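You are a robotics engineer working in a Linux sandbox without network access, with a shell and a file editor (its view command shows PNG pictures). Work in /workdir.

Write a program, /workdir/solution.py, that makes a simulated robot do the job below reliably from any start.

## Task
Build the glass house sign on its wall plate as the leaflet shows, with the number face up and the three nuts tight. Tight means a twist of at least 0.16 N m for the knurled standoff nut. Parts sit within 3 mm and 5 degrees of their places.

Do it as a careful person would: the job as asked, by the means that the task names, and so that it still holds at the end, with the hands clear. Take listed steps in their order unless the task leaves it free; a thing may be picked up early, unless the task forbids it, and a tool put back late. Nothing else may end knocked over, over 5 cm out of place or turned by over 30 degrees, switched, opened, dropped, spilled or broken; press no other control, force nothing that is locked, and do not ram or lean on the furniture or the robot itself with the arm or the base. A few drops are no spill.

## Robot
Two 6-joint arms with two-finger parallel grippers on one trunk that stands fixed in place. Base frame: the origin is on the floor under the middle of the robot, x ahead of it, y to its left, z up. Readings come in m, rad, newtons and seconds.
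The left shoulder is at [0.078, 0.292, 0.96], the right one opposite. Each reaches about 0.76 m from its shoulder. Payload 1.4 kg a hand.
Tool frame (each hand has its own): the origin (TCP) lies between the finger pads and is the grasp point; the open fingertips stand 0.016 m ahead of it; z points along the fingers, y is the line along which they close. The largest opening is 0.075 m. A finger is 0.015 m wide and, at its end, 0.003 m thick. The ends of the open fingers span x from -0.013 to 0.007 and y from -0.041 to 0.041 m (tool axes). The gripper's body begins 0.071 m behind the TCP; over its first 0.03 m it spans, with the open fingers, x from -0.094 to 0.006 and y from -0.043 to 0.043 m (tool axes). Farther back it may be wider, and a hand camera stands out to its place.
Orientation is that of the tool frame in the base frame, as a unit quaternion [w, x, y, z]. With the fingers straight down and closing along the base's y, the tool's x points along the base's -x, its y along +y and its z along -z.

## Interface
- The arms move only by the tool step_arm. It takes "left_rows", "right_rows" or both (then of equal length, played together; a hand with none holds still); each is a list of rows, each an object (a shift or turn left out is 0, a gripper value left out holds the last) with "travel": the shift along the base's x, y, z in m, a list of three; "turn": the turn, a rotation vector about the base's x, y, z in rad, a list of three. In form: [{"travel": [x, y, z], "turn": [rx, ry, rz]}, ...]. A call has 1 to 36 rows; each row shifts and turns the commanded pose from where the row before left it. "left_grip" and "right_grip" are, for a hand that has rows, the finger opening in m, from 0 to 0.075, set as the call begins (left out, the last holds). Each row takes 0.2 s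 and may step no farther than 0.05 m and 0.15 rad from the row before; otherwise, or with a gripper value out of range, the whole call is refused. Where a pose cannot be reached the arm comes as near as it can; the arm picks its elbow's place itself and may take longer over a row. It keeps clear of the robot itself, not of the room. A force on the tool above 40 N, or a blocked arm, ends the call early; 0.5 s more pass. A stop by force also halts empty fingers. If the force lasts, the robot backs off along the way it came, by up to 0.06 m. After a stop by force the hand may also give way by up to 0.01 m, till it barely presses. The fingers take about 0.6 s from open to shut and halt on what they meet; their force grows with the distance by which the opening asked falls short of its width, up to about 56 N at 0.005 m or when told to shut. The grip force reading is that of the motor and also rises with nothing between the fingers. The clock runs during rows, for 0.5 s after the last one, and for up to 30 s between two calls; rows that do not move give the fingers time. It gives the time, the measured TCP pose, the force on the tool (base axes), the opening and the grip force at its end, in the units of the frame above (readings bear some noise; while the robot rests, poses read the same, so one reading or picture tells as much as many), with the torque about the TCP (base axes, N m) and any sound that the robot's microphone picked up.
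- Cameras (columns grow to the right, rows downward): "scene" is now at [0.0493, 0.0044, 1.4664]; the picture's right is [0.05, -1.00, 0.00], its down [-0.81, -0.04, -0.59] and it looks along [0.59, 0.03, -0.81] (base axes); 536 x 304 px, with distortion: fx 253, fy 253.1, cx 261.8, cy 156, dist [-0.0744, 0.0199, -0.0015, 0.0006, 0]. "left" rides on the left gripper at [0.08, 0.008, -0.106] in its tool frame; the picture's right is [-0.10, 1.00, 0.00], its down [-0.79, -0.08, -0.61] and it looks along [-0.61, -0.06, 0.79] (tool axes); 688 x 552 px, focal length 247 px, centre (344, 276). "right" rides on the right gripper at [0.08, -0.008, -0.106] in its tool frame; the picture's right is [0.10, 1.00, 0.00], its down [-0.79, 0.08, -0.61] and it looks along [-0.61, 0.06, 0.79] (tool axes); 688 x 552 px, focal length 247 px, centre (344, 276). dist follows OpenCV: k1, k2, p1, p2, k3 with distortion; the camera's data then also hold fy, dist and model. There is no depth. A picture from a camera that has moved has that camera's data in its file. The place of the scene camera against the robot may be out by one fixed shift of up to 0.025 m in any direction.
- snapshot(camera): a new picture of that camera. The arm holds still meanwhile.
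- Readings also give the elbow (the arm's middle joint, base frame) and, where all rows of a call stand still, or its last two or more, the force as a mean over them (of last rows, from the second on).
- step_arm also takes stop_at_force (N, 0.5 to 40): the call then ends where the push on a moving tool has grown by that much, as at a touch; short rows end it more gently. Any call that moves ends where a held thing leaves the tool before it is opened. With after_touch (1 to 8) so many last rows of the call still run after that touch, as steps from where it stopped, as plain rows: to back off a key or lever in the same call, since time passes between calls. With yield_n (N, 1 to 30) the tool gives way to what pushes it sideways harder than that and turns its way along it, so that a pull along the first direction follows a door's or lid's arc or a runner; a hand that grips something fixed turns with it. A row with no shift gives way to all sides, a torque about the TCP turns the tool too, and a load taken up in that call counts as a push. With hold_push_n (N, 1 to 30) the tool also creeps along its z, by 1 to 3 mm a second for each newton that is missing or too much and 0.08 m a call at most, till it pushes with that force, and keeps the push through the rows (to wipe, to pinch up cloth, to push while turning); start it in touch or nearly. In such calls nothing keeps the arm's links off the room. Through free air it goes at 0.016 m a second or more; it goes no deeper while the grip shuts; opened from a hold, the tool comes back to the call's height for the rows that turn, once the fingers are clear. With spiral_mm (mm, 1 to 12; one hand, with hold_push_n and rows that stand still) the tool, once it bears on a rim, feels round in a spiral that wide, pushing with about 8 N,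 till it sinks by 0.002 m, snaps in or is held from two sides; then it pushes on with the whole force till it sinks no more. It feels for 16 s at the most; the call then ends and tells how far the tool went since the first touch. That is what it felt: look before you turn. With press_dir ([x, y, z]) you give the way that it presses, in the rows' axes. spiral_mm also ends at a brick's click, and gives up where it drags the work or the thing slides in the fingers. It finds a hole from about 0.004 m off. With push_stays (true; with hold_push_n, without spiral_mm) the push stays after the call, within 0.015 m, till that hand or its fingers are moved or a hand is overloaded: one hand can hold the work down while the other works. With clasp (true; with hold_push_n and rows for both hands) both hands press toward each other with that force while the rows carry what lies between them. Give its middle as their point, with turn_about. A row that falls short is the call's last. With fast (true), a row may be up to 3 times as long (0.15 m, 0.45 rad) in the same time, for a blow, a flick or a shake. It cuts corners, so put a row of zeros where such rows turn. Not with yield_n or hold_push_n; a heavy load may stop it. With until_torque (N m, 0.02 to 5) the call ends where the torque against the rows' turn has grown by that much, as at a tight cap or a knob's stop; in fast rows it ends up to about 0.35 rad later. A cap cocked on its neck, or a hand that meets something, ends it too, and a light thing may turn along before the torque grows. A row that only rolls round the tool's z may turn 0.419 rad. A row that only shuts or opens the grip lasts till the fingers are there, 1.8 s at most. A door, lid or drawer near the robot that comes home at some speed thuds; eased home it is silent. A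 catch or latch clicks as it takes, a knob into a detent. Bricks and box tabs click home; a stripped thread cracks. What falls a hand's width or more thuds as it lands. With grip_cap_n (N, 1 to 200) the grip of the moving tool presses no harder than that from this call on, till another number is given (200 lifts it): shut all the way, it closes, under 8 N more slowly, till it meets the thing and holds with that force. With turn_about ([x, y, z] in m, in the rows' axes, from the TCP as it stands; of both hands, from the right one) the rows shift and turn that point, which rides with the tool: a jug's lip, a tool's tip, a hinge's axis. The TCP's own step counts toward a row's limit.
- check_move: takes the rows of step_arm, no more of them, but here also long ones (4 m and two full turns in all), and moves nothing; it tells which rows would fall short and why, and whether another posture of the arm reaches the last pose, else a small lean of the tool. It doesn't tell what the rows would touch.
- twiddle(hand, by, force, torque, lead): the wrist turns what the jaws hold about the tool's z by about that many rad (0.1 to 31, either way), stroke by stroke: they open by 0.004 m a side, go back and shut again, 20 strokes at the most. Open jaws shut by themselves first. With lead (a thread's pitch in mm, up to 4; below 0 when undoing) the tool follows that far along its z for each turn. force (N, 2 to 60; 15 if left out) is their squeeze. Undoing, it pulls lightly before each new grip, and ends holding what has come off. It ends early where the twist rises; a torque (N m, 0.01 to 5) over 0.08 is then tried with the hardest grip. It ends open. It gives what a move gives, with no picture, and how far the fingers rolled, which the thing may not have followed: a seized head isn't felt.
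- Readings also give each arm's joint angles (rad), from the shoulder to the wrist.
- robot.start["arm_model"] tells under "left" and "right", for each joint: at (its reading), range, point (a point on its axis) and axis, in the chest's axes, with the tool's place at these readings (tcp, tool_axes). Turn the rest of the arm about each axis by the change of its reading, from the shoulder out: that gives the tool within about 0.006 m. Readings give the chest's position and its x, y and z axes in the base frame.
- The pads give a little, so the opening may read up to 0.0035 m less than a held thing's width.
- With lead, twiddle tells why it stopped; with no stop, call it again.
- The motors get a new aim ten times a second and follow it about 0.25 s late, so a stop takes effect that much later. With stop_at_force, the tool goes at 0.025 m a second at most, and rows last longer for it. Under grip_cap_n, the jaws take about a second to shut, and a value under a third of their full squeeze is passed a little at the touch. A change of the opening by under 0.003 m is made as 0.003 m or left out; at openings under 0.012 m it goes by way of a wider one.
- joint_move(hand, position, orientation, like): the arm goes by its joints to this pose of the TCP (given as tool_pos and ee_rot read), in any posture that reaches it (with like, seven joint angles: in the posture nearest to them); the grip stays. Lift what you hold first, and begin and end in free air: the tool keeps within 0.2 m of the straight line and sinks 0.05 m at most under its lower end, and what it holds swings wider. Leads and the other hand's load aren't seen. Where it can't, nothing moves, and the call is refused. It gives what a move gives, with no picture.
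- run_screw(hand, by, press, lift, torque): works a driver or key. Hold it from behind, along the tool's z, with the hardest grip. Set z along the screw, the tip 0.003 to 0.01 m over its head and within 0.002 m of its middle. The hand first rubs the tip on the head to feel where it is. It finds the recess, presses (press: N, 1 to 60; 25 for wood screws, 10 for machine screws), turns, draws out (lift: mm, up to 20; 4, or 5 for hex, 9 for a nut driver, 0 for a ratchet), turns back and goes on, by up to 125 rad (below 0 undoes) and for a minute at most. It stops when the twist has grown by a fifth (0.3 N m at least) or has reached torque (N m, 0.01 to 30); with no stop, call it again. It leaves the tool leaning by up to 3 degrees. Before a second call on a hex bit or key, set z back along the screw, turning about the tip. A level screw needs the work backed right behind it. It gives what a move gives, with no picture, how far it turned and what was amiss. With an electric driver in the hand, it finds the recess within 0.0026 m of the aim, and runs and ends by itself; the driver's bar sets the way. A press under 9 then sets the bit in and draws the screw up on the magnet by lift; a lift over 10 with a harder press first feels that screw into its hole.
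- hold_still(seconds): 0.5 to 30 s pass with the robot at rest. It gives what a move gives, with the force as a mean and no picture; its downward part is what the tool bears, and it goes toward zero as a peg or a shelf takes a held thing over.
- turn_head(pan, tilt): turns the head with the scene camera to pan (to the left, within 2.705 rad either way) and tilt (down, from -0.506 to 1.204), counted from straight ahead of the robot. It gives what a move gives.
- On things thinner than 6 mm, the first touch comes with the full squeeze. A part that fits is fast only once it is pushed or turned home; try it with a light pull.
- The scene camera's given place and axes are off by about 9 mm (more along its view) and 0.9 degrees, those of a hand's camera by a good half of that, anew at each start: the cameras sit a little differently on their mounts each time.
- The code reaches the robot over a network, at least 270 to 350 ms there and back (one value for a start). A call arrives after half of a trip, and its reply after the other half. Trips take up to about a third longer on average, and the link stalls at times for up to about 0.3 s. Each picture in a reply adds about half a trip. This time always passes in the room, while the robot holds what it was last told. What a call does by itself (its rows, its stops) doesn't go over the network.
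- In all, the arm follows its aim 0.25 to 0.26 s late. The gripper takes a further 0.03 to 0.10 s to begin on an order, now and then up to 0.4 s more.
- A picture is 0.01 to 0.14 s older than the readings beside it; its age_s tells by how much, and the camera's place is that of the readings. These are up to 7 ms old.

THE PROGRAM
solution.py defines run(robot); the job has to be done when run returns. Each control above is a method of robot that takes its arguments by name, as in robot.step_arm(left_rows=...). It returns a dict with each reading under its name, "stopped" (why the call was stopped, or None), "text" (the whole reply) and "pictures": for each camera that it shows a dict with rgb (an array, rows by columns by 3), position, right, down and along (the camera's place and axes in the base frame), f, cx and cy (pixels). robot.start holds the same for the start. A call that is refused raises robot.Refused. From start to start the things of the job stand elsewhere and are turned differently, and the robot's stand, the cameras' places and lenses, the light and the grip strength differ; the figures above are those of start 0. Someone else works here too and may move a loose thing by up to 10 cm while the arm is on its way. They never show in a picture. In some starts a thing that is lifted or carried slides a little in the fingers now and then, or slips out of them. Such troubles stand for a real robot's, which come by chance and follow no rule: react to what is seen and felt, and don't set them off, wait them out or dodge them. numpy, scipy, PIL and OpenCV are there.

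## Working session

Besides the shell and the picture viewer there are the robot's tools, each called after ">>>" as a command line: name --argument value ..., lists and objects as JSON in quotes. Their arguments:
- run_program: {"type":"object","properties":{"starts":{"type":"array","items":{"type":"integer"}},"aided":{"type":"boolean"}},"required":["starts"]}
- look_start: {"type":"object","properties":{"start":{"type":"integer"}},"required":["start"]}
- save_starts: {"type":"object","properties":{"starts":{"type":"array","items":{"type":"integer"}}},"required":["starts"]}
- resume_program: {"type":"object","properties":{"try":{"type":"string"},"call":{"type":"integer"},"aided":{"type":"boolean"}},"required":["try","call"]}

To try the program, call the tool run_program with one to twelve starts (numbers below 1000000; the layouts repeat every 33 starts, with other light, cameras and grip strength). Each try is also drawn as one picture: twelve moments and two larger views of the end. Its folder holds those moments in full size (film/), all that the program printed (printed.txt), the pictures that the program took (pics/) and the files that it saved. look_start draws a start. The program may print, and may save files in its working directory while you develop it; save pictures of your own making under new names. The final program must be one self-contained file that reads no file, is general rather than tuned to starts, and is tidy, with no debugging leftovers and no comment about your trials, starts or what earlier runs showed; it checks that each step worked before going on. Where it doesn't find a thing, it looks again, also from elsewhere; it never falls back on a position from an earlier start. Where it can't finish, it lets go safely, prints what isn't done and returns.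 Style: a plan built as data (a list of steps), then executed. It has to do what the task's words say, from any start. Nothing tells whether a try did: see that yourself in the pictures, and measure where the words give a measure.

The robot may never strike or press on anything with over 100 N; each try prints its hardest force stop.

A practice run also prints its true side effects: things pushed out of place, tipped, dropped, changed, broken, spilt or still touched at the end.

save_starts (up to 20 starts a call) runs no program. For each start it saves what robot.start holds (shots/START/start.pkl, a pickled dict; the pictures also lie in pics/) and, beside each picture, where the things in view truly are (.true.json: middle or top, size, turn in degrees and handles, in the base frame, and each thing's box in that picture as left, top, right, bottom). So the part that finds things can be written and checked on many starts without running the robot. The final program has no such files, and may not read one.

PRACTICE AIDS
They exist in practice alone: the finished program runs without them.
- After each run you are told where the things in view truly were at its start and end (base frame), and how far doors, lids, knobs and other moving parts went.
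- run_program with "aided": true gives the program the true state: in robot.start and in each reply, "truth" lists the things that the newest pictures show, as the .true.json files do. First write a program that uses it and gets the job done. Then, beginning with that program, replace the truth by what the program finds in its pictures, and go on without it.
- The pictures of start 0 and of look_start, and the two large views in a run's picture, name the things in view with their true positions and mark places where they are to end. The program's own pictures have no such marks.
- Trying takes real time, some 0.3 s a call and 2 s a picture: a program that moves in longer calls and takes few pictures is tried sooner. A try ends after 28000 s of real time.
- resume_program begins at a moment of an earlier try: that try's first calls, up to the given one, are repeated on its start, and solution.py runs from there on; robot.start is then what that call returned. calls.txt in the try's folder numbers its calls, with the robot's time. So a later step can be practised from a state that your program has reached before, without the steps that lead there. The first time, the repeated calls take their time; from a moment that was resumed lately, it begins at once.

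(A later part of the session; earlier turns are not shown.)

```bash
cd /workdir; cut -c1-230 runs/011_start0/dev.txt | head -60; grep -E "===|!!|Error|Stuck" runs/011_start*/dev.txt | cut -c1-200
```

```text
mount left [5.2 1.0 -2.2 ; 0.1 -0.0 -0.2] [1.0, 0.96, 0.99]
mount right [1.1 -3.3 -7.3 ; 0.1 -0.1 0.2] [0.94, 0.99, 0.77]
=== 01: calls 10 sim 10.1 real 23 cpu 1 move 13 pic 10/6
look#1 survey | left [-2.4 -1.5 4.8 ; 0.1 -1.8 1.2] 0.87 | right [-3.0 0.7 3.8 ; 1.8 -0.4 -1.8] 0.82 | long [1.0 0.2 0.0 ; 0.0 0.0 0.0] 0.96/0.69 | long [0.9 -0.1 0.0 ; -0.0 0.0 -0.0] 0.94/0.63 | long [0.1 0.8 0.0 ; -0.0 -0.0 -0.0
=== 02: calls 13 sim 13.6 real 31 cpu 2 move 17 pic 13/8
plan long 0 left 50 -13 -27 0.063
look#2 hover | left [0.6 1.8 -0.6 ; -0.1 0.1 0.3] 0.84 | long [0.1 -0.1 0.1 ; -0.0 0.0 -0.0] 0.95
  settle left [0.4 -1.4 -0.2] [-0.3 -1.7 -0.4] [0.3 -2.1 -0.1]
look#3 grasp | left [0.2 1.6 -0.9 ; 0.0 -0.0 -0.1] 0.77
  grasp miss [0.5 -0.6 -1.0] true [0.47, 0.206, 0.774] foot 0.76 yaw 0.0 tilt 0 [0.4711 0.2061 0.7601]
  opening 0.0185 13.7
  watch right 85 0.25 0 55
look#4 over | left [-2.9 1.3 -7.2 ; 0.3 0.6 -0.1] 0.87 | right [-0.5 -1.5 -5.5 ; -0.2 0.4 -0.1] 0.70 | long [-0.4 0.0 0.3 ; 0.0 0.7 -0.0] 0.84/1.00 | plate [0.3 -0.1 0.3 ; -0.1 0.1 0.1] 0.87/0.80
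  over [-4.6 3.2 131.9] [ 1.8 -0.7] true [0.645, 0.003, 0.907] foot 0.892 yaw -14.0 tilt 1 F [ 1.6 -0.6  0.1] plate [1.2 0.3 0.4 ; -0.1 0.1 -0.0]
  settle left [-1.0 0.1 -7.0] [-1.0 0.1 -2.6] [-0.6 -0.7 2.5] [-0.3 -0.6 -0.5]
look#5 align | left [1.6 0.7 0.0 ; -0.1 -0.3 0.2] 0.76 | right [-0.1 -0.1 -0.0 ; -0.0 -0.0 -0.0] 0.71 | long [0.1 0.0 -0.3 ; 0.0 0.1 -0.0] 0.86/1.00 | plate [-0.0 0.0 0.0 ; -0.3 0.1 -0.1] 0.56/0.81
  align [1.0 -0.3 127.7] [-0.1 -0.2] true [0.651, 0.001, 0.903] foot 0.888 yaw -14.0 tilt 1 F [0.9 0.4 1.1] plate [1.2 0.3 0.4 ; -0.4 0.2 -0.1]
  settle left [-0.3 -0.2 -0.2]
look#6 align | left [-0.8 -0.0 -0.6 ; 0.1 0.1 -0.1] 0.87 | right [0.2 0.0 -0.0 ; 0.0 -0.0 0.0] 0.71 | long [-0.1 -0.0 0.3 ; 0.0 0.2 -0.0] 0.86/1.00 | plate [-0.0 0.1 0.0 ; 0.3 -0.1 0.1] 0.85/0.82
  align [-0.7 0.3 127.0] [ 0.4 -0.1] true [0.649, 0.0, 0.902] foot 0.888 yaw -14.0 tilt 1 F [-3.4  2.2 -3.1] plate [1.1 0.4 0.4 ; -0.1 0.1 0.0]
look#7 on | left [0.0 -0.1 0.7 ; -0.0 -0.1 -0.0] 0.90 | right [0.0 0.0 -0.1 ; 0.0 -0.0 0.0] 0.71 | long [-0.1 -0.0 0.2 ; 0.0 0.5 -0.0] 0.87/1.00 | plate [0.0 0.2 -0.0 ; 0.0 -0.0 -0.0] 0.87/0.76
  on [0.5 -0.4 116.9] [ 0.4 -0.1] true [0.65, 0.0, 0.892] foot 0.877 yaw -14.0 tilt 1 F [ 1.6 -1.7  0.1] plate [1.1 0.6 0.4 ; -0.1 0.1 -0.0]
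look#8 low | left [0.1 -1.2 -0.1 ; 0.1 -0.1 0.0] 0.80 | right [-0.2 -0.0 -0.0 ; -0.0 0.0 0.0] 0.72 | long [0.0 -0.0 0.1 ; -0.0 -0.3 0.0] 0.91/0.80 | plate [-0.2 -0.7 0.1 ; 0.1 -0.2 0.0] 0.74/0.78
  low [0.6 -0.5 62.3] [ 0.1 -0.1] true [0.65, 0.0, 0.837] foot 0.823 yaw -14.0 tilt 1 F [-0.5  0.5  0.8] plate [0.9 -0.1 0.5 ; -0.0 -0.1 0.0]
look#9 done | left [0.4 -0.0 -1.3 ; 0.1 -0.1 -0.1] 0.87 | right [0.0 -0.0 0.0 ; 0.0 -0.0 -0.0] 0.71 | long [0.4 -0.4 0.2 ; 0.0 0.1 -0.0] 0.67/0.74 | plate [0.3 0.3 -0.0 ; -0.0 0.1 -0.2] 0.78/0.78
  done [0.4 -0.4 55.2] [0.1 0. ] true [0.651, 0.0, 0.83] foot 0.816 yaw -15.0 tilt 0 F [15.2 -8.3 -0.3] plate [1.2 0.1 0.5 ; -0.0 0.0 -0.1]
=== 03: calls 42 sim 56.8 real 156 cpu 4 move 114 pic 39/22
plan long 1 left 45 -6 -26 0.063
look#10 hover | left [0.0 0.8 -0.0 ; -0.2 -0.1 0.0] 0.84 | long [0.2 0.1 0.1 ; -0.0 -0.0 -0.0] 1.00
  settle left [1.0 -1.0 -0.2] [-1.1 -1.1 -1.6] [1.3 -2.0 1.4]
look#11 grasp | left [-0.1 0.6 -0.1 ; -0.1 0.1 0.0] 0.80
  settle left [0.8 -0.6 0.1]
look#12 grasp | left [-0.1 -2.1 -0.1 ; -0.0 0.0 -0.4] 0.81
  settle left [-0.6 -1.6 -0.3] [-0.3 -0.9 0.2]
look#13 grasp | left [0.1 0.8 0.0 ; 0.0 0.0 0.1] 0.80
  grasp miss [-0.1 -0.0 0.3] true [0.47, 0.258, 0.774] foot 0.76 yaw 0.0 tilt 0 [0.4711 0.2579 0.7601]
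  opening 0.0181 13.6
  watch right 85 0.25 0 55
look#14 over | left [0.9 -3.1 3.2 ; -0.2 -0.3 -0.1] 0.86 | right [0.1 0.4 0.3 ; -0.0 -0.2 -0.0] 0.71 | long [-0.7 -0.1 0.5 ; -0.0 0.6 0.0] 0.97/1.00 | plate [-0.3 0.1 0.0 ; -0.1 -0.2 0.1] 0.83/0.77
  over [-1.3 -4.2 140.0] [ 1.  -0.6] true [0.574, 0.039, 0.915] foot 0.901 yaw -22.0 tilt 1 F [-0.3  0.   1. ] plate [0.9 0.2 0.5 ; -0.1 -0.2 -0.0]
  settle left [-1.5 -2.6 -2.6] [-0.3 -2.2 0.9] [-0.7 -1.7 -0.1] [-1.1 -1.1 -0.6]
look#15 align | left [1.7 3.0 0.0 ; 0.1 -0.1 0.4] 0.79 | right [0.0 0.3 0.1 ; 0.0 -0.1 0.0] 0.71 | long [-0.1 -0.0 0.2 ; 0.0 0.1 -0.0] 0.95/1.00 | plate [-0.2 0.1 -0.0 ; -0.0 0.1 -0.1] 0.61/0.78
  align [0.7 1.6 127.4] [ 0.2 -0.2] true [0.576, 0.046, 0.902] foot 0.888 yaw -22.0 tilt 0 F [-0.1  1.   0. ] plate [0.7 0.3 0.5 ; -0.2 -0.1 -0.1]
  settle left [0.6 -0.0 -1.9] [-0.4 -0.2 -0.1]
look#16 align | left [-0.3 -1.3 -0.2 ; -0.1 0.0 -0.2] 0.82 | right [0.0 -0.1 -0.1 ; -0.0 -0.0 -0.0] 0.71 | long [0.1 -0.0 -0.1 ; 0.0 0.0 -0.0] 0.87/1.00 | plate [-0.1 -0.0 0.0 ; 0.1 -0.1 0.1] 0.74/0.77
  align [-0.6 -1.3 127.6] [0.2 0.1] true [0.574, 0.043, 0.902] foot 0.888 yaw -22.0 tilt 0 F [1.4 0.  0.1] plate [0.6 0.3 0.5 ; -0.1 -0.2 -0.0]
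  settle left [0.5 -1.0 -0.0] [0.2 0.1 0.6]
look#17 align | left [-0.2 -0.4 -0.1 ; 0.0 0.0 -0.1] 0.82 | right [-0.0 0.1 -0.0 ; -0.0 -0.0 0.0] 0.72 | long [0.0 -0.0 -0.0 ; 0.0 0.0 -0.0] 0.92/1.00 | plate [-0.0 -0.0 0.0 ; 0.0 0.0 0.0] 0.75/0.83
  align [-0.1 -0.1 128.4] [-0.  -0.2] true [0.575, 0.044, 0.903] foot 0.889 yaw -22.0 tilt 0 F [ 0.9 -0.8  1. ] plate [0.6 0.3 0.5 ; -0.0 -0.1 0.0]
look#18 on | left [0.3 0.3 0.6 ; -0.0 -0.1 0.1] 0.83 | right [0.0 0.0 0.0 ; 0.0 -0.0 -0.0] 0.70 | long [0.1 0.0 -0.1 ; -0.0 0.2 0.0] 0.95/1.00 | plate [0.0 -0.1 -0.1 ; -0.0 0.0 0.0] 0.78/0.79
  on [0.6 -1.1 120.4] [-0.4  0.1] true [0.575, 0.043, 0.895] foot 0.881 yaw -23.0 tilt 1 F [1.7 0.  1.6] plate [0.6 0.2 0.5 ; -0.1 -0.1 0.0]
look#19 low | left [-0.1 -0.6 -0.4 ; 0.0 -0.0 0.1] 0.79 | right [-0.1 0.1 -0.2 ; -0.0 0.0 0.0] 0.67 | long [-0.1 0.1 0.1 ; -0.0 -0.2 0.0] 0.71/0.62 | plate [-0.1 -0.3 -0.0 ; -0.0 -0.2 -0.0] 0.88/0.78
  low [-0.3 -0.3 64.2] [-0.1 -0.1] true [0.575, 0.043, 0.839] foot 0.825 yaw -23.0 tilt 0 F [-3.6  1.2  1.9] plate [0.6 -0.0 0.5 ; -0.1 -0.3 0.0]
look#20 done | left [-0.2 0.1 -0.1 ; 0.1 -0.0 0.0] 0.77 | right [-0.0 0.1 -0.1 ; -0.0 -0.0 0.0] 0.69 | long [0.2 -0.2 0.5 ; 0.0 0.0 0.0] 0.97/0.81 | plate [0.0 0.1 -0.1 ; 0.0 -0.0 0.0] 0.71/0.76
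  done [0.2 -0.2 55.5] [-0.3  0. ] true [0.575, 0.043, 0.83] foot 0.816 yaw -23.0 tilt 0 F [-0.3 -0.3 -0.3] plate [0.6 0.0 0.4 ; -0.1 -0.3 0.0]
=== 04: calls 81 sim 113.0 real 313 cpu 7 move 234 pic 73/40
plan long 2 left 45 1 -34 0.063
look#21 hover | left [-0.1 -0.1 0.3 ; -0.2 0.0 -0.4] 0.89 | long [1.5 -0.4 0.1 ; -0.0 -0.0 -0.0] 0.98
  settle left [0.4 -0.5 1.0]
look#22 grasp | left [0.1 -0.8 -0.4 ; -0.1 -0.1 -0.2] 0.82
runs/011_start0/dev.txt:=== 01: calls 10 sim 10.1 real 23 cpu 1 move 13 pic 10/6
runs/011_start0/dev.txt:=== 02: calls 13 sim 13.6 real 31 cpu 2 move 17 pic 13/8
runs/011_start0/dev.txt:=== 03: calls 42 sim 56.8 real 156 cpu 4 move 114 pic 39/22
runs/011_start0/dev.txt:=== 04: calls 81 sim 113.0 real 313 cpu 7 move 234 pic 73/40
runs/011_start0/dev.txt:=== 05: calls 107 sim 152.6 real 485 cpu 9 move 370 pic 108/53
runs/011_start0/dev.txt:=== 06: calls 138 sim 202.4 real 762 cpu 12 move 585 pic 166/69
runs/011_start0/dev.txt:   !! 277.7 ['heard: thud']
runs/011_start0/dev.txt:=== 07: calls 190 sim 279.8 real 1348 cpu 15 move 1087 pic 247/90
runs/011_start0/dev.txt:=== 08: calls 228 sim 335.9 real 1631 cpu 18 move 1323 pic 292/106
runs/011_start0/dev.txt:=== 09: calls 264 sim 389.2 real 1933 cpu 21 move 1571 pic 343/122
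runs/011_start0/dev.txt:   !! 439.8 ['stops so far: 1', 'stopped in row 5 (right hand): the arm was blocked; the commanded pose is now the measured one']
runs/011_start0/dev.txt:   !! 442.8 ['stops so far: 1']
runs/011_start0/dev.txt:   !! 444.6 ['stops so far: 1']
runs/011_start0/dev.txt:   !! 446.4 ['stops so far: 1']
runs/011_start0/dev.txt:   !! 448.3 ['stops so far: 1']
runs/011_start0/dev.txt:   !! 451.3 ['stops so far: 1']
runs/011_start0/dev.txt:   !! 453.1 ['stops so far: 1']
runs/011_start0/dev.txt:   !! 454.9 ['stops so far: 1']
runs/011_start0/dev.txt:   !! 456.7 ['stops so far: 1']
runs/011_start0/dev.txt:   !! 460.0 ['stops so far: 1']
runs/011_start0/dev.txt:   !! 463.9 ['stops so far: 2', 'stopped in row 7 (right hand): the arm was blocked; the commanded pose is now the measured one']
runs/011_start0/dev.txt:   !! 467.7 ['stops so far: 2']
runs/011_start0/dev.txt:   !! 470.3 ['stops so far: 2']
runs/011_start0/dev.txt:   !! 472.9 ['stops so far: 2']
runs/011_start0/dev.txt:=== 10: calls 321 sim 472.9 real 2618 cpu 25 move 2145 pic 451/148
runs/011_start0/dev.txt:   !! 479.8 ['stops so far: 2']
runs/011_start0/dev.txt:   !! 484.5 ['stops so far: 2']
runs/011_start0/dev.txt:   !! 486.6 ['stops so far: 2']
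runs/011_start0/dev.txt:   !! 488.4 ['stops so far: 2']
runs/011_start0/dev.txt:   !! 490.8 ['stops so far: 2']
runs/011_start0/dev.txt:   !! 492.6 ['stops so far: 2']
runs/011_start0/dev.txt:   !! 494.4 ['stops so far: 2']
runs/011_start0/dev.txt:   !! 496.8 ['stops so far: 2']
runs/011_start0/dev.txt:   !! 498.6 ['stops so far: 2']
runs/011_start0/dev.txt:   !! 500.5 ['stops so far: 2']
runs/011_start0/dev.txt:   !! 504.5 ['stops so far: 2']
runs/011_start0/dev.txt:   !! 508.5 ['stops so far: 2']
runs/011_start0/dev.txt:   !! 511.0 ['right hand out of reach, approached as far as the arm can: row 2 (row 2: the arm is stretched; short by 0.011 m and 0.0 rad)', 'stops so far: 2']
runs/011_start0/dev.txt:   !! 514.0 ['stops so far: 2']
runs/011_start0/dev.txt:   !! 515.9 ['stops so far: 2']
runs/011_start0/dev.txt:   !! 517.7 ['stops so far: 2']
runs/011_start0/dev.txt:   !! 519.5 ['stops so far: 2']
runs/011_start0/dev.txt:   !! 522.3 ['stops so far: 2']
runs/011_start0/dev.txt:   !! 525.1 ['stops so far: 2']
runs/011_start0/dev.txt:   !! 527.5 ['stops so far: 2']
runs/011_start0/dev.txt:   !! 529.4 ['stops so far: 2']
runs/011_start0/dev.txt:=== 11: calls 358 sim 529.4 real 2842 cpu 28 move 2336 pic 482/164
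runs/011_start0/dev.txt:   !! 534.3 ['stops so far: 2']
runs/011_start0/dev.txt:   !! 537.9 ['stops so far: 2']
runs/011_start0/dev.txt:   !! 539.8 ['stops so far: 2']
runs/011_start0/dev.txt:   !! 541.6 ['stops so far: 2']
runs/011_start0/dev.txt:   !! 544.0 ['stops so far: 2']
runs/011_start0/dev.txt:   !! 545.8 ['stops so far: 2']
runs/011_start0/dev.txt:   !! 547.6 ['stops so far: 2']
runs/011_start0/dev.txt:   !! 550.0 ['stops so far: 2']
runs/011_start0/dev.txt:   !! 551.9 ['stops so far: 2']
runs/011_start0/dev.txt:   !! 553.7 ['stops so far: 2']
runs/011_start0/dev.txt:   !! 557.7 ['stops so far: 2']
runs/011_start0/dev.txt:   !! 561.4 ['stops so far: 2']
runs/011_start0/dev.txt:   !! 564.7 ['stops so far: 2']
runs/011_start0/dev.txt:   !! 566.5 ['stops so far: 2']
runs/011_start0/dev.txt:   !! 568.3 ['stops so far: 2']
runs/011_start0/dev.txt:   !! 570.2 ['stops so far: 2']
runs/011_start0/dev.txt:   !! 573.2 ['stops so far: 2']
runs/011_start0/dev.txt:   !! 575.1 ['stops so far: 2']
runs/011_start0/dev.txt:   !! 576.9 ['stops so far: 2']
runs/011_start0/dev.txt:   !! 578.7 ['stops so far: 2']
runs/011_start0/dev.txt:   !! 581.5 ['stops so far: 2']
runs/011_start0/dev.txt:   !! 584.1 ['stops so far: 2']
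runs/011_start0/dev.txt:   !! 586.8 ['stops so far: 2']
runs/011_start0/dev.txt:   !! 588.6 ['stops so far: 2']
runs/011_start0/dev.txt:=== 12: calls 398 sim 588.6 real 2997 cpu 31 move 2460 pic 510/180
runs/011_start0/dev.txt:   !! 593.4 ['stops so far: 2']
runs/011_start0/dev.txt:   !! 597.0 ['stops so far: 2']
runs/011_start0/dev.txt:   !! 598.8 ['stops so far: 2']
runs/011_start0/dev.txt:   !! 600.6 ['stops so far: 2']
runs/011_start0/dev.txt:   !! 603.0 ['stops so far: 2']
runs/011_start0/dev.txt:   !! 604.9 ['stops so far: 2']
runs/011_start0/dev.txt:   !! 606.7 ['stops so far: 2']
runs/011_start0/dev.txt:   !! 609.1 ['stops so far: 2']
runs/011_start0/dev.txt:   !! 610.9 ['stops so far: 2']
runs/011_start0/dev.txt:   !! 612.8 ['stops so far: 2']
runs/011_start0/dev.txt:   !! 617.0 ['stops so far: 2']
runs/011_start0/dev.txt:   !! 621.5 ['stops so far: 2']
runs/011_start0/dev.txt:   !! 625.1 ['stops so far: 2']
runs/011_start0/dev.txt:   !! 627.1 ['stops so far: 2']
runs/011_start0/dev.txt:   !! 628.9 ['stops so far: 2']
runs/011_start0/dev.txt:   !! 630.8 ['stops so far: 2']
runs/011_start0/dev.txt:   !! 634.0 ['stops so far: 2']
runs/011_start0/dev.txt:   !! 636.0 ['stops so far: 2']
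runs/011_start0/dev.txt:   !! 638.2 ['stops so far: 2']
runs/011_start0/dev.txt:   !! 639.9 ["right hand out of reach, approached as far as the arm can: row 4 (row 4: the arm would meet the robot's body; short by 0.031 m and 0.0 rad)", 'stops so far: 2']
runs/011_start0/dev.txt:   !! 642.1 ["right hand out of reach, approached as far as the arm can: row 1 (row 1: the arm would meet the robot's body; short by 0.039 m and 0.017 rad)", 'stops so far: 2']
runs/011_start0/dev.txt:   !! 644.3 ["right hand out of reach, approached as far as the arm can: row 1 (row 1: the arm would meet the robot's body; short by 0.039 m and 0.017 rad)", 'stops so far: 2']
runs/011_start0/dev.txt:   !! 646.5 ["right hand out of reach, approached as far as the arm can: row 1 (row 1: the arm would meet the robot's body; short by 0.038 m and 0.017 rad)", 'stops so far: 2']
runs/011_start0/dev.txt:   !! 648.8 ["right hand out of reach, approached as far as the arm can: row 1 (row 1: the arm would meet the robot's body; short by 0.014 m and 0.017 rad)", 'stops so far: 2']
runs/011_start0/dev.txt:   !! 651.1 ["right hand out of reach, approached as far as the arm can: row 1 (row 1: the arm would meet the robot's body; short by 0.01 m and 0.0 rad)", 'stops so far: 2']
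runs/011_start0/dev.txt:   !! 653.6 ['heard: thud, thud', 'stops so far: 2']
runs/011_start0/dev.txt:   !! 654.7 ["right hand out of reach, approached as far as the arm can: row 1 (row 1: the arm would meet the robot's body; short by 0.018 m and 0.0 rad)", 'stops so far: 2']
runs/011_start0/dev.txt:=== 13: calls 447 sim 654.7 real 3179 cpu 35 move 2598 pic 551/202
runs/011_start1/dev.txt:=== 01: calls 10 sim 10.9 real 23 cpu 1 move 13 pic 10/6
runs/011_start1/dev.txt:=== 02: calls 13 sim 14.8 real 31 cpu 2 move 17 pic 13/8
runs/011_start1/dev.txt:=== 03: calls 39 sim 55.8 real 173 cpu 4 move 125 pic 45/20
runs/011_start1/dev.txt:=== 04: calls 75 sim 112.8 real 353 cpu 6 move 260 pic 88/35
runs/011_start1/dev.txt:=== 05: calls 105 sim 161.7 real 536 cpu 8 move 406 pic 124/48
runs/011_start1/dev.txt:=== 06: calls 137 sim 214.8 real 745 cpu 14 move 557 pic 177/64
runs/011_start1/dev.txt:=== 07: calls 181 sim 283.0 real 936 cpu 17 move 708 pic 213/82
runs/011_start1/dev.txt:=== 08: calls 234 sim 362.9 real 1203 cpu 21 move 919 pic 265/103
runs/011_start1/dev.txt:=== 09: calls 267 sim 414.7 real 1391 cpu 23 move 1062 pic 307/117
runs/011_start1/dev.txt:=== 10: calls 300 sim 469.1 real 1815 cpu 27 move 1390 pic 400/133
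runs/011_start1/dev.txt:    raise Stuck(f"no hand can take the {kind} to its stud")
runs/011_start1/dev.txt:cell.Stuck: no hand can take the bush to its stud
```

```bash
cd /workdir && ls -la && wc -l vis.py kit.py arm.py cell.py job.py devlog.py solution.py && cat vis.py
```

```text
total 196
drwxr-xr-x  8 agent agent  4096 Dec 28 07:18 .
drwxr-xr-x 22 root  root   4096 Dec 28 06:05 ..
drwxr-xr-x  2 agent agent  4096 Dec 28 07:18 __pycache__
-rw-r--r--  1 agent agent  7997 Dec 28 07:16 arm.py
-rw-r--r--  1 agent agent  8124 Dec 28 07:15 cell.py
-rw-r--r--  1 agent agent  2613 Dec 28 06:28 dev.py
-rw-r--r--  1 agent agent  3330 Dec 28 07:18 devlog.py
-rw-r--r--  1 agent agent  1006 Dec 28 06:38 f0.py
-rw-r--r--  1 agent agent  3209 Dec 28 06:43 f1.py
-rw-r--r--  1 agent agent  2028 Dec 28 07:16 feas.py
-rw-r--r--  1 agent agent  1246 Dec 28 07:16 feas2.py
-rw-r--r--  1 agent agent 14455 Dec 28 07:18 job.py
-rw-r--r--  1 agent agent  2188 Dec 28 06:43 k1.py
-rw-r--r--  1 agent agent  2261 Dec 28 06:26 kin.py
-rw-r--r--  1 agent agent  5847 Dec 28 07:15 kit.py
-rw-r--r--  1 agent agent  3693 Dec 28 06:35 m0.py
-rw-r--r--  1 agent agent  5889 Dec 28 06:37 m1.py
drwxr-xr-x  2 agent agent  4096 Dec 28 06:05 pics
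-rw-r--r--  1 agent agent  1842 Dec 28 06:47 replay.py
drwxr-xr-x 19 agent agent  4096 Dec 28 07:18 runs
-rw-r--r--  1 agent agent  1172 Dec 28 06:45 s1.py
-rw-r--r--  1 agent agent   561 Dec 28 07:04 s2.py
-rw-r--r--  1 agent agent   818 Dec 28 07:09 s3.py
drwxr-xr-x 39 agent agent  4096 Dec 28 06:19 shots
-rw-r--r--  1 agent agent  1107 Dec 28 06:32 show.py
-rw-r--r--  1 agent agent   722 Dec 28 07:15 solution.py
drwxr-xr-x  3 agent agent  4096 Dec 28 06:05 start0
-rw-r--r--  1 agent agent  1410 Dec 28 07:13 t1.py
drwxr-xr-x  2 agent agent  4096 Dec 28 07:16 tmp
-rw-r--r--  1 agent agent 17967 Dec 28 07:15 vis.py
-rw-r--r--  1 agent agent 17190 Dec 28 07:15 vis_old.py
-rw-r--r--  1 agent agent   814 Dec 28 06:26 ws.py
-rw-r--r--  1 agent agent   863 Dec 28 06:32 ws2.py
-rw-r--r--  1 agent agent  3737 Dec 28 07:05 x1.py
  400 vis.py
  108 kit.py
  159 arm.py
  177 cell.py
  243 job.py
   78 devlog.py
   15 solution.py
 1180 total
from functools import lru_cache

import cv2
import numpy as np
from scipy.ndimage import gaussian_filter1d
from scipy.spatial import ConvexHull

X, Y, Z = np.eye(3)


def rot(w):
    """Rotation matrix of a rotation vector."""
    return cv2.Rodrigues(np.asarray(w, float))[0]


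def rotvec(R):
    """Rotation vector of a rotation matrix."""
    s = np.array([R[2, 1] - R[1, 2], R[0, 2] - R[2, 0], R[1, 0] - R[0, 1]]) / 2
    c, n = (np.trace(R) - 1) / 2, np.linalg.norm(s)
    if c < -0.9:
        return cv2.Rodrigues(R)[0].ravel()
    return s * (np.arctan2(n, c) / n if n > 1e-12 else 1.0)


def unit(v):
    return v / np.maximum(np.linalg.norm(v, axis=-1, keepdims=True), 1e-12)


class Pose:
    """A rigid placement: rotation R and position p."""

    def __init__(self, p=(0, 0, 0), R=None):
        self.p, self.R = np.array(p, float), np.eye(3) if R is None else R

    def __matmul__(self, other):
        return Pose(self.p + self.R @ other.p, self.R @ other.R)

    def __call__(self, points):
        return np.asarray(points, float) @ self.R.T + self.p

    def inv(self):
        return Pose(-self.R.T @ self.p, self.R.T)

    def moved(self, d):
        """Shifted by d[:3] and turned about its own origin by d[3:], in the parent's axes."""
        return Pose(self.p + d[:3], rot(d[3:]) @ self.R if len(d) > 3 else self.R)

    def minus(self, other):
        return np.r_[self.p - other.p, rotvec(self.R @ other.R.T)]


class Picture:
    """A camera picture with its lens model."""

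    def __init__(self, data):
        self.img = data["rgb"].astype(np.float32) / 255
        self.f = np.array([data["f"], data.get("fy", data["f"])])
        self.c = np.array([data["cx"], data["cy"]]) - 0.5
        self.dist = data.get("dist")
        u, _, vt = np.linalg.svd(np.c_[data["right"], data["down"], data["along"]])
        self.given = Pose(data["position"], u @ vt)

    def project(self, pc):
        xy = pc[..., :2] / np.maximum(pc[..., 2:], 1e-3)
        if self.dist is not None:
            k1, k2, p1, p2, k3 = self.dist
            x, y = xy[..., 0], xy[..., 1]
            r2 = np.minimum(x * x + y * y, 3.0)
            g = 1 + r2 * (k1 + r2 * (k2 + r2 * k3))
            xy = np.stack([x * g + 2 * p1 * x * y + p2 * (r2 + 2 * x * x),
                           y * g + p1 * (r2 + 2 * y * y) + 2 * p2 * x * y], -1)
        return xy * self.f + self.c

    def inside(self, uv, margin=3):
        h, w = self.img.shape[:2]
        return ((uv > margin) & (uv < np.array([w, h]) - 1 - margin)).all(-1)

    def sample(self, uv, img=None):
        uv = uv.astype(np.float32)
        return cv2.remap(self.img if img is None else img, uv[..., 0], uv[..., 1],
                         cv2.INTER_LINEAR, borderMode=cv2.BORDER_REPLICATE)


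# How the colour changes from outside an edge to its inside; ANY takes every change.
ANY, LIGHT, DARK, WOOD, MAT, GREEN, MINT = range(7)
CONTRAST = np.array([[0, 0, 0], [.33, .34, .33], [-.33, -.34, -.33], [1.0, .1, -.7],
                     [-.9, -.3, .6], [-1.2, .5, .1], [-.4, 1.0, -.1]])


class Edges:
    """Points on edges, with the step to the next point, the outward way and the kind of contrast."""

    def __init__(self, points, step, out, kind):
        self.points = points
        self.step, self.out = np.broadcast_to(step, points.shape), np.broadcast_to(out, points.shape)
        self.kind = np.broadcast_to(kind, len(points))

    def __getitem__(self, keep):
        return Edges(self.points[keep], self.step[keep], self.out[keep], self.kind[keep])

    @staticmethod
    def join(items):
        return Edges(*(np.concatenate([getattr(e, k) for e in items]) for k in ("points", "step", "out", "kind")))


def line(a, b, out, kind, trim=0.001):
    a, b = np.array(a, float), np.array(b, float)
    way, length = unit(b - a), np.linalg.norm(b - a)
    n = max(1, int((length - 2 * trim) / 0.001))
    along = trim + (np.arange(n) + 0.5) * (length - 2 * trim) / n
    return Edges(a + along[:, None] * way, way * (length - 2 * trim) / n, np.array(out, float), kind)


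def circle(radius, centre=(0, 0, 0), kind=ANY, arc=(0, 2 * np.pi)):
    n = max(6, int((arc[1] - arc[0]) * max(radius, 0.005) / 0.001))
    a = arc[0] + (np.arange(n) + 0.5) * (arc[1] - arc[0]) / n
    out = np.c_[np.cos(a), np.sin(a), 0 * a]
    return Edges(radius * out + centre, np.cross(Z, out) * radius * (arc[1] - arc[0]) / n, out, kind)


class Prism:
    """An upright convex solid between two heights. Its rims give edges where they form its outline."""

    def __init__(self, rim, z0, z1, kind, top=True, bottom=True):
        self.rim, self.z0, self.z1, self.kind = rim, z0, z1, kind
        self.caps = [(z, way) for z, way, used in ((z1, 1, top), (z0, -1, bottom)) if used]
        some = rim[::max(1, len(rim.points) // 18)]
        walls = np.c_[some.out, -(some.out * some.points).sum(1)]
        self.planes = np.r_[walls, [[0, 0, 1, -z1], [0, 0, -1, z0]]]
        self.cloud = np.concatenate([rim.points[::5] + z * Z for z in np.linspace(z0, z1, int((z1 - z0) / 0.008) + 2)])

    def edges(self, eye):
        faces = ((eye - self.rim.points) * self.rim.out).sum(1) > 0
        found = self.sides(eye)
        for z, way in self.caps:
            e = self.rim[faces != ((eye[2] - z) * way > 0)]
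            found.append(Edges(e.points + z * Z, e.step, e.out + way * Z, self.kind))
        return found

    def sides(self, eye):
        return []


class Cylinder(Prism):
    def __init__(self, radius, z0, z1, kind, at=(0, 0), **more):
        self.radius, self.at = radius, np.array([at[0], at[1], 0.0])
        super().__init__(circle(radius, self.at), z0, z1, kind, **more)

    def sides(self, eye):
        d = (eye - self.at)[:2]
        if np.hypot(*d) <= self.radius or self.z1 - self.z0 < 0.0035:
            return []
        angles = np.arctan2(d[1], d[0]) + np.array([-1, 1]) * np.arccos(self.radius / np.hypot(*d))
        outs = np.c_[np.cos(angles), np.sin(angles), [0, 0]]
        return [line(self.at + self.radius * o + self.z0 * Z, self.at + self.radius * o + self.z1 * Z,
                     o, self.kind, 0.0007) for o in outs]


class Block(Prism):
    """A prism over a polygon whose corners run anticlockwise; they may be rounded."""

    def __init__(self, corners, z0, z1, kind, rounding=0.0, **more):
        self.corners = np.c_[corners, np.zeros(len(corners))]
        ends = np.roll(self.corners, -1, 0)
        self.outs = np.cross(unit(ends - self.corners), Z)
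        self.rounding, rim = rounding, []
        for a, b, before, out in zip(self.corners, ends, np.roll(self.outs, 1, 0), self.outs):
            if rounding:
                start = np.arctan2(before[1], before[0])
                rim.append(circle(rounding, a, arc=(start, start + np.arccos(before @ out))))
            rim.append(line(a + rounding * out, b + rounding * out, out, kind, 0 if rounding else 0.002))
        super().__init__(Edges.join(rim), z0, z1, kind, **more)

    def sides(self, eye):
        if self.rounding or self.z1 - self.z0 < 0.01:
            return []
        faces = ((eye - self.corners) * self.outs).sum(1) > 0
        return [line(self.corners[i] + self.z0 * Z, self.corners[i] + self.z1 * Z,
                     self.outs[i] + self.outs[i - 1], self.kind, 0.003)
                for i in range(len(faces)) if faces[i] != faces[i - 1]]


class Marks:
    """Fixed edges, seen only from the side that they face, if one is given."""
    planes = None

    def __init__(self, edges, facing=None):
        self.fixed, self.facing = edges, facing

    def edges(self, eye):
        if self.facing is None:
            return [self.fixed]
        return [self.fixed[unit(eye - self.fixed.points) @ self.facing > 0.2]]


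class Lump:
    """A convex solid that is in the way but gives no edges."""

    def __init__(self, points):
        self.cloud, self.planes = points, np.unique(ConvexHull(points).equations.round(7), axis=0)

    def edges(self, eye):
        return []


class Body:
    """A frame that rides on its parent and carries shapes."""

    def __init__(self, name, pose, parent=None, shapes=(), doubt=None):
        self.name, self.pose, self.parent, self.shapes, self.doubt = name, pose, parent, list(shapes), doubt

    def hand_over(self, parent, doubt):
        """Lets the body ride on another parent from now on."""
        self.pose, self.parent, self.doubt = parent.world().inv() @ self.world(), parent, doubt

    def solids(self):
        return [shape for shape in self.shapes if shape.planes is not None]

    def world(self):
        return self.parent.world() @ self.pose if self.parent else self.pose

    def chain(self):
        return [self] + (self.parent.chain() if self.parent else [])


def hidden(eye, points, planes, slack=0.0008):
    """Which points a convex solid hides from the eye."""
    start = planes[:, :3] @ eye + planes[:, 3] + slack
    rate = (points - eye) @ planes[:, :3].T
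    t = -start / np.where(np.abs(rate) < 1e-12, 1e-12, rate)
    enter = np.where(rate < 0, t, 0).max(1)
    leave = np.where(rate >= 0, t, 1).min(1)
    return enter < leave


class View:
    """A picture, the body that is its camera, and the bodies to be seen in it."""

    def __init__(self, picture, camera, bodies):
        self.picture, self.camera, self.bodies = picture, camera, list(bodies)

    def pixels(self, points):
        return self.picture.project(self.camera.world().inv()(points))

    def clear(self, points, skip=()):
        """Which of these world points no solid hides."""
        seen, eye = np.ones(len(points), bool), self.camera.world().p
        for body in self.bodies:
            back = body.world().inv()
            for shape in body.solids():
                if body not in skip and seen.any():
                    seen[seen] = ~hidden(back(eye), back(points[seen]), shape.planes)
        return seen

    def sample(self, spacing=2.5):
        """Picks the model's visible edge points, evenly spaced in the picture."""
        cam = self.camera.world()
        picked, owner = [], []
        for i, body in enumerate(self.bodies):
            to_cam = cam.inv() @ body.world()
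            eye = to_cam.inv().p
            found = [e for shape in body.shapes for e in shape.edges(eye)]
            if not found:
                continue
            e = Edges.join(found)
            pc = to_cam(e.points)
            uv = self.picture.project(pc)
            ok = (pc[:, 2] > 0.02) & self.picture.inside(uv, 6)
            length = np.linalg.norm(self.picture.project(to_cam(e.points + e.step)) - uv, axis=1) * ok
            ok &= np.diff(np.floor(np.cumsum(np.minimum(length, spacing)) / spacing), prepend=0) > 0
            picked.append(e[ok])
            owner.append(np.full(ok.sum(), i))
        self.edges, self.owner = Edges.join(picked), np.concatenate(owner)
        seen = self.clear(self.placed(self.edges.points))
        self.edges, self.owner = self.edges[seen], self.owner[seen]
        self.uv = self.pixels(self.placed(self.edges.points))
        way = unit(self.pixels(self.placed(self.edges.points + 0.1 * self.edges.step)) - self.uv)
        out = self.pixels(self.placed(self.edges.points + 1e-4 * self.edges.out)) - self.uv
        self.normal = np.c_[way[:, 1], -way[:, 0]]
        self.normal *= np.where((self.normal * out).sum(1) < 0, -1, 1)[:, None]

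    def placed(self, points):
        result = np.empty_like(points)
        for i in np.unique(self.owner):
            result[self.owner == i] = self.bodies[i].world()(points[self.owner == i])
        return result

    def search(self, reach):
        """Finds, for each model point, the picture's edge within reach along its normal."""
        self.sample()
        if not len(self.uv):
            self.found, self.weight = self.uv, np.zeros(0)
            return
        offsets = np.arange(-np.ceil(reach) - 3, np.ceil(reach) + 3.1, 0.5)
        along = self.uv[:, None] + offsets[None, :, None] * self.normal[:, None]
        side = np.c_[-self.normal[:, 1], self.normal[:, 0]][:, None]
        profile = sum(self.picture.sample(along + t * side) for t in (-1, 0, 1)) / 3

        def strength(values):
            slope = -2 * gaussian_filter1d(values, 1.6, axis=1, order=1, mode="nearest")
            signed = np.einsum("nsc,nc->ns", slope, CONTRAST[self.edges.kind])
            return np.where((self.edges.kind == ANY)[:, None], np.linalg.norm(slope, axis=2) / 1.73, signed)

        g = strength(profile) / (0.15 + profile.mean((1, 2)))[:, None]
        peak = (g >= np.roll(g, 1, 1)) & (g > np.roll(g, -1, 1)) & (np.abs(offsets) <= reach)
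        score = np.where(peak, np.sqrt(np.clip(g, 0, 0.2)) * np.exp(-0.5 * (offsets / (0.8 * reach)) ** 2), 0)
        best, rows = np.clip(score.argmax(1), 3, len(offsets) - 4), np.arange(len(g))
        self.weight = np.where(score.max(1) > 0, np.clip((g[rows, best] - 0.02) / 0.05, 0, 1), 0)
        # Blur is even in linear light, so the edge's exact place is taken there.
        g = strength(profile ** 2.2)
        best = best - 1 + g[rows[:, None], best[:, None] + np.arange(-1, 2)].argmax(1)
        a, b, c = g[rows, best - 1], g[rows, best], g[rows, best + 1]
        offset = offsets[best] + 0.25 * np.clip((a - c) / np.minimum(a - 2 * b + c, -1e-9), -2, 2)
        self.found = self.uv + offset[:, None] * self.normal

    def misfit(self):
        return ((self.found - self.pixels(self.placed(self.edges.points))) * self.normal).sum(1)

    def slopes(self, free):
        """How far each edge point moves along its normal for small moves of the free bodies."""
        points = self.placed(self.edges.points)
        uv = self.pixels(points)
        pull = np.stack([((self.pixels(points + 1e-6 * a) - uv) * self.normal).sum(1) / 1e-6 for a in (X, Y, Z)], 1)
        J = np.zeros((len(points), 6 * len(free)))
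        for k, body in enumerate(free):
            sign = np.array([body in b.chain() for b in self.bodies], float)[self.owner] - (body in self.camera.chain())
            axes = body.parent.world().R if body.parent else np.eye(3)
            J[:, 6 * k:6 * k + 3] = sign[:, None] * pull @ axes
            J[:, 6 * k + 3:6 * k + 6] = sign[:, None] * np.cross(points - body.world().p, pull) @ axes
        return J

    def agreement(self, bodies=None, within=1.2):
        """The share and the number of the bodies' edge points that lie on an edge of the picture."""
        mine = np.array([bodies is None or b in bodies for b in self.bodies])[self.owner]
        good = (self.weight > 0.2) & (np.abs(self.misfit()) < within) & mine
        return good.sum() / max(1, mine.sum()), good.sum()


def spread(shift, turn):
    """A covariance from standard deviations in mm and degrees (one value, or one for each axis)."""
    return np.diag(np.r_[np.broadcast_to(shift, 3) * 1e-3, np.radians(np.broadcast_to(turn, 3))] ** 2)


def fit(views, priors, reaches=(5, 3, 2, 2), swell=0.0):
    """Moves the bodies in priors ({body: (pose, covariance)}) till the model's edges lie on the pictures'.

    Returns the covariance of each."""
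    free = list(priors)
    stiff = [np.linalg.inv(priors[b][1]) for b in free]
    for reach in reaches:
        for view in views:
            view.search(reach)
        for scale in (0.5 * reach, 0.35 * reach, 0.3 * reach):
            H, g = np.zeros((6 * len(free),) * 2), np.zeros(6 * len(free))
            for k, body in enumerate(free):
                H[6 * k:6 * k + 6, 6 * k:6 * k + 6] = stiff[k]
                g[6 * k:6 * k + 6] = stiff[k] @ priors[body][0].minus(body.pose)
            for view in views:
                if len(view.weight):
                    r, J = view.misfit(), view.slopes(free)
                    w = view.weight / (1 + (r / scale) ** 2) ** 2 / (0.45 * reach) ** 2
                    H, g = H + J.T @ (w[:, None] * J), g + J.T @ (w * r)
                    # Blur and shading swell or shrink each outline a little, so its size tells nothing of its distance.
                    for i in np.unique(view.owner) if swell else ():
                        own = w * (view.owner == i)
                        share = 1 / (own.sum() + 1 / swell ** 2)
                        H, g = H - share * np.outer(own @ J, own @ J), g - share * (own @ J) * (own @ r)
            step = np.linalg.solve(H, g)
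            for k, body in enumerate(free):
                body.pose = body.pose.moved(step[6 * k:6 * k + 6])
    cov = np.linalg.inv(H)
    return {b: cov[6 * k:6 * k + 6, 6 * k:6 * k + 6] for k, b in enumerate(free)}


def coarse_aim(view, body, reach):
    """Turns the body that carries the camera so that the model falls on the picture, from up to reach pixels off."""
    view.sample(5)
    img = view.picture.img
    level = 0.15 + cv2.GaussianBlur(img.mean(2), (0, 0), 2)
    soft = cv2.GaussianBlur(img, (0, 0), 1.6)
    gx, gy = (cv2.Sobel(soft, cv2.CV_32F, *d, scale=1 / 8) / level[..., None] for d in ((1, 0), (0, 1)))
    keep = view.edges.kind != ANY
    cam = view.camera.world()
    pc = cam.inv()(view.placed(view.edges.points))[keep]
    colour, normal = CONTRAST[view.edges.kind[keep]], view.normal[keep]

    def best_of(turns):
        uv = view.picture.project(np.einsum("kij,nj->kni", np.array([rot(t) for t in turns]), pc))
        slope = view.picture.sample(uv, gx) * normal[:, :1] + view.picture.sample(uv, gy) * normal[:, 1:]
        score = (np.tanh(-(slope * colour).sum(2) / 0.05) * view.picture.inside(uv)).sum(1)
        return turns[score.argmax()]

    def grid(span, step, rolls):
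        a = np.arange(-span, span + 0.1, step) / view.picture.f[0]
        return np.array([(u, v, w) for u in a for v in a for w in np.radians(rolls)])

    turn = best_of(grid(reach, 3, np.arange(-4, 4.1, 2) if reach > 12 else [-1, 0, 1]))
    turn = best_of(turn + grid(3, 1.5, np.arange(-1.5, 1.6, 0.5)))
    aimed = Pose(cam.p, cam.R @ rot(turn).T) @ cam.inv() @ body.world()
    body.pose = body.parent.world().inv() @ aimed if body.parent else aimed
```

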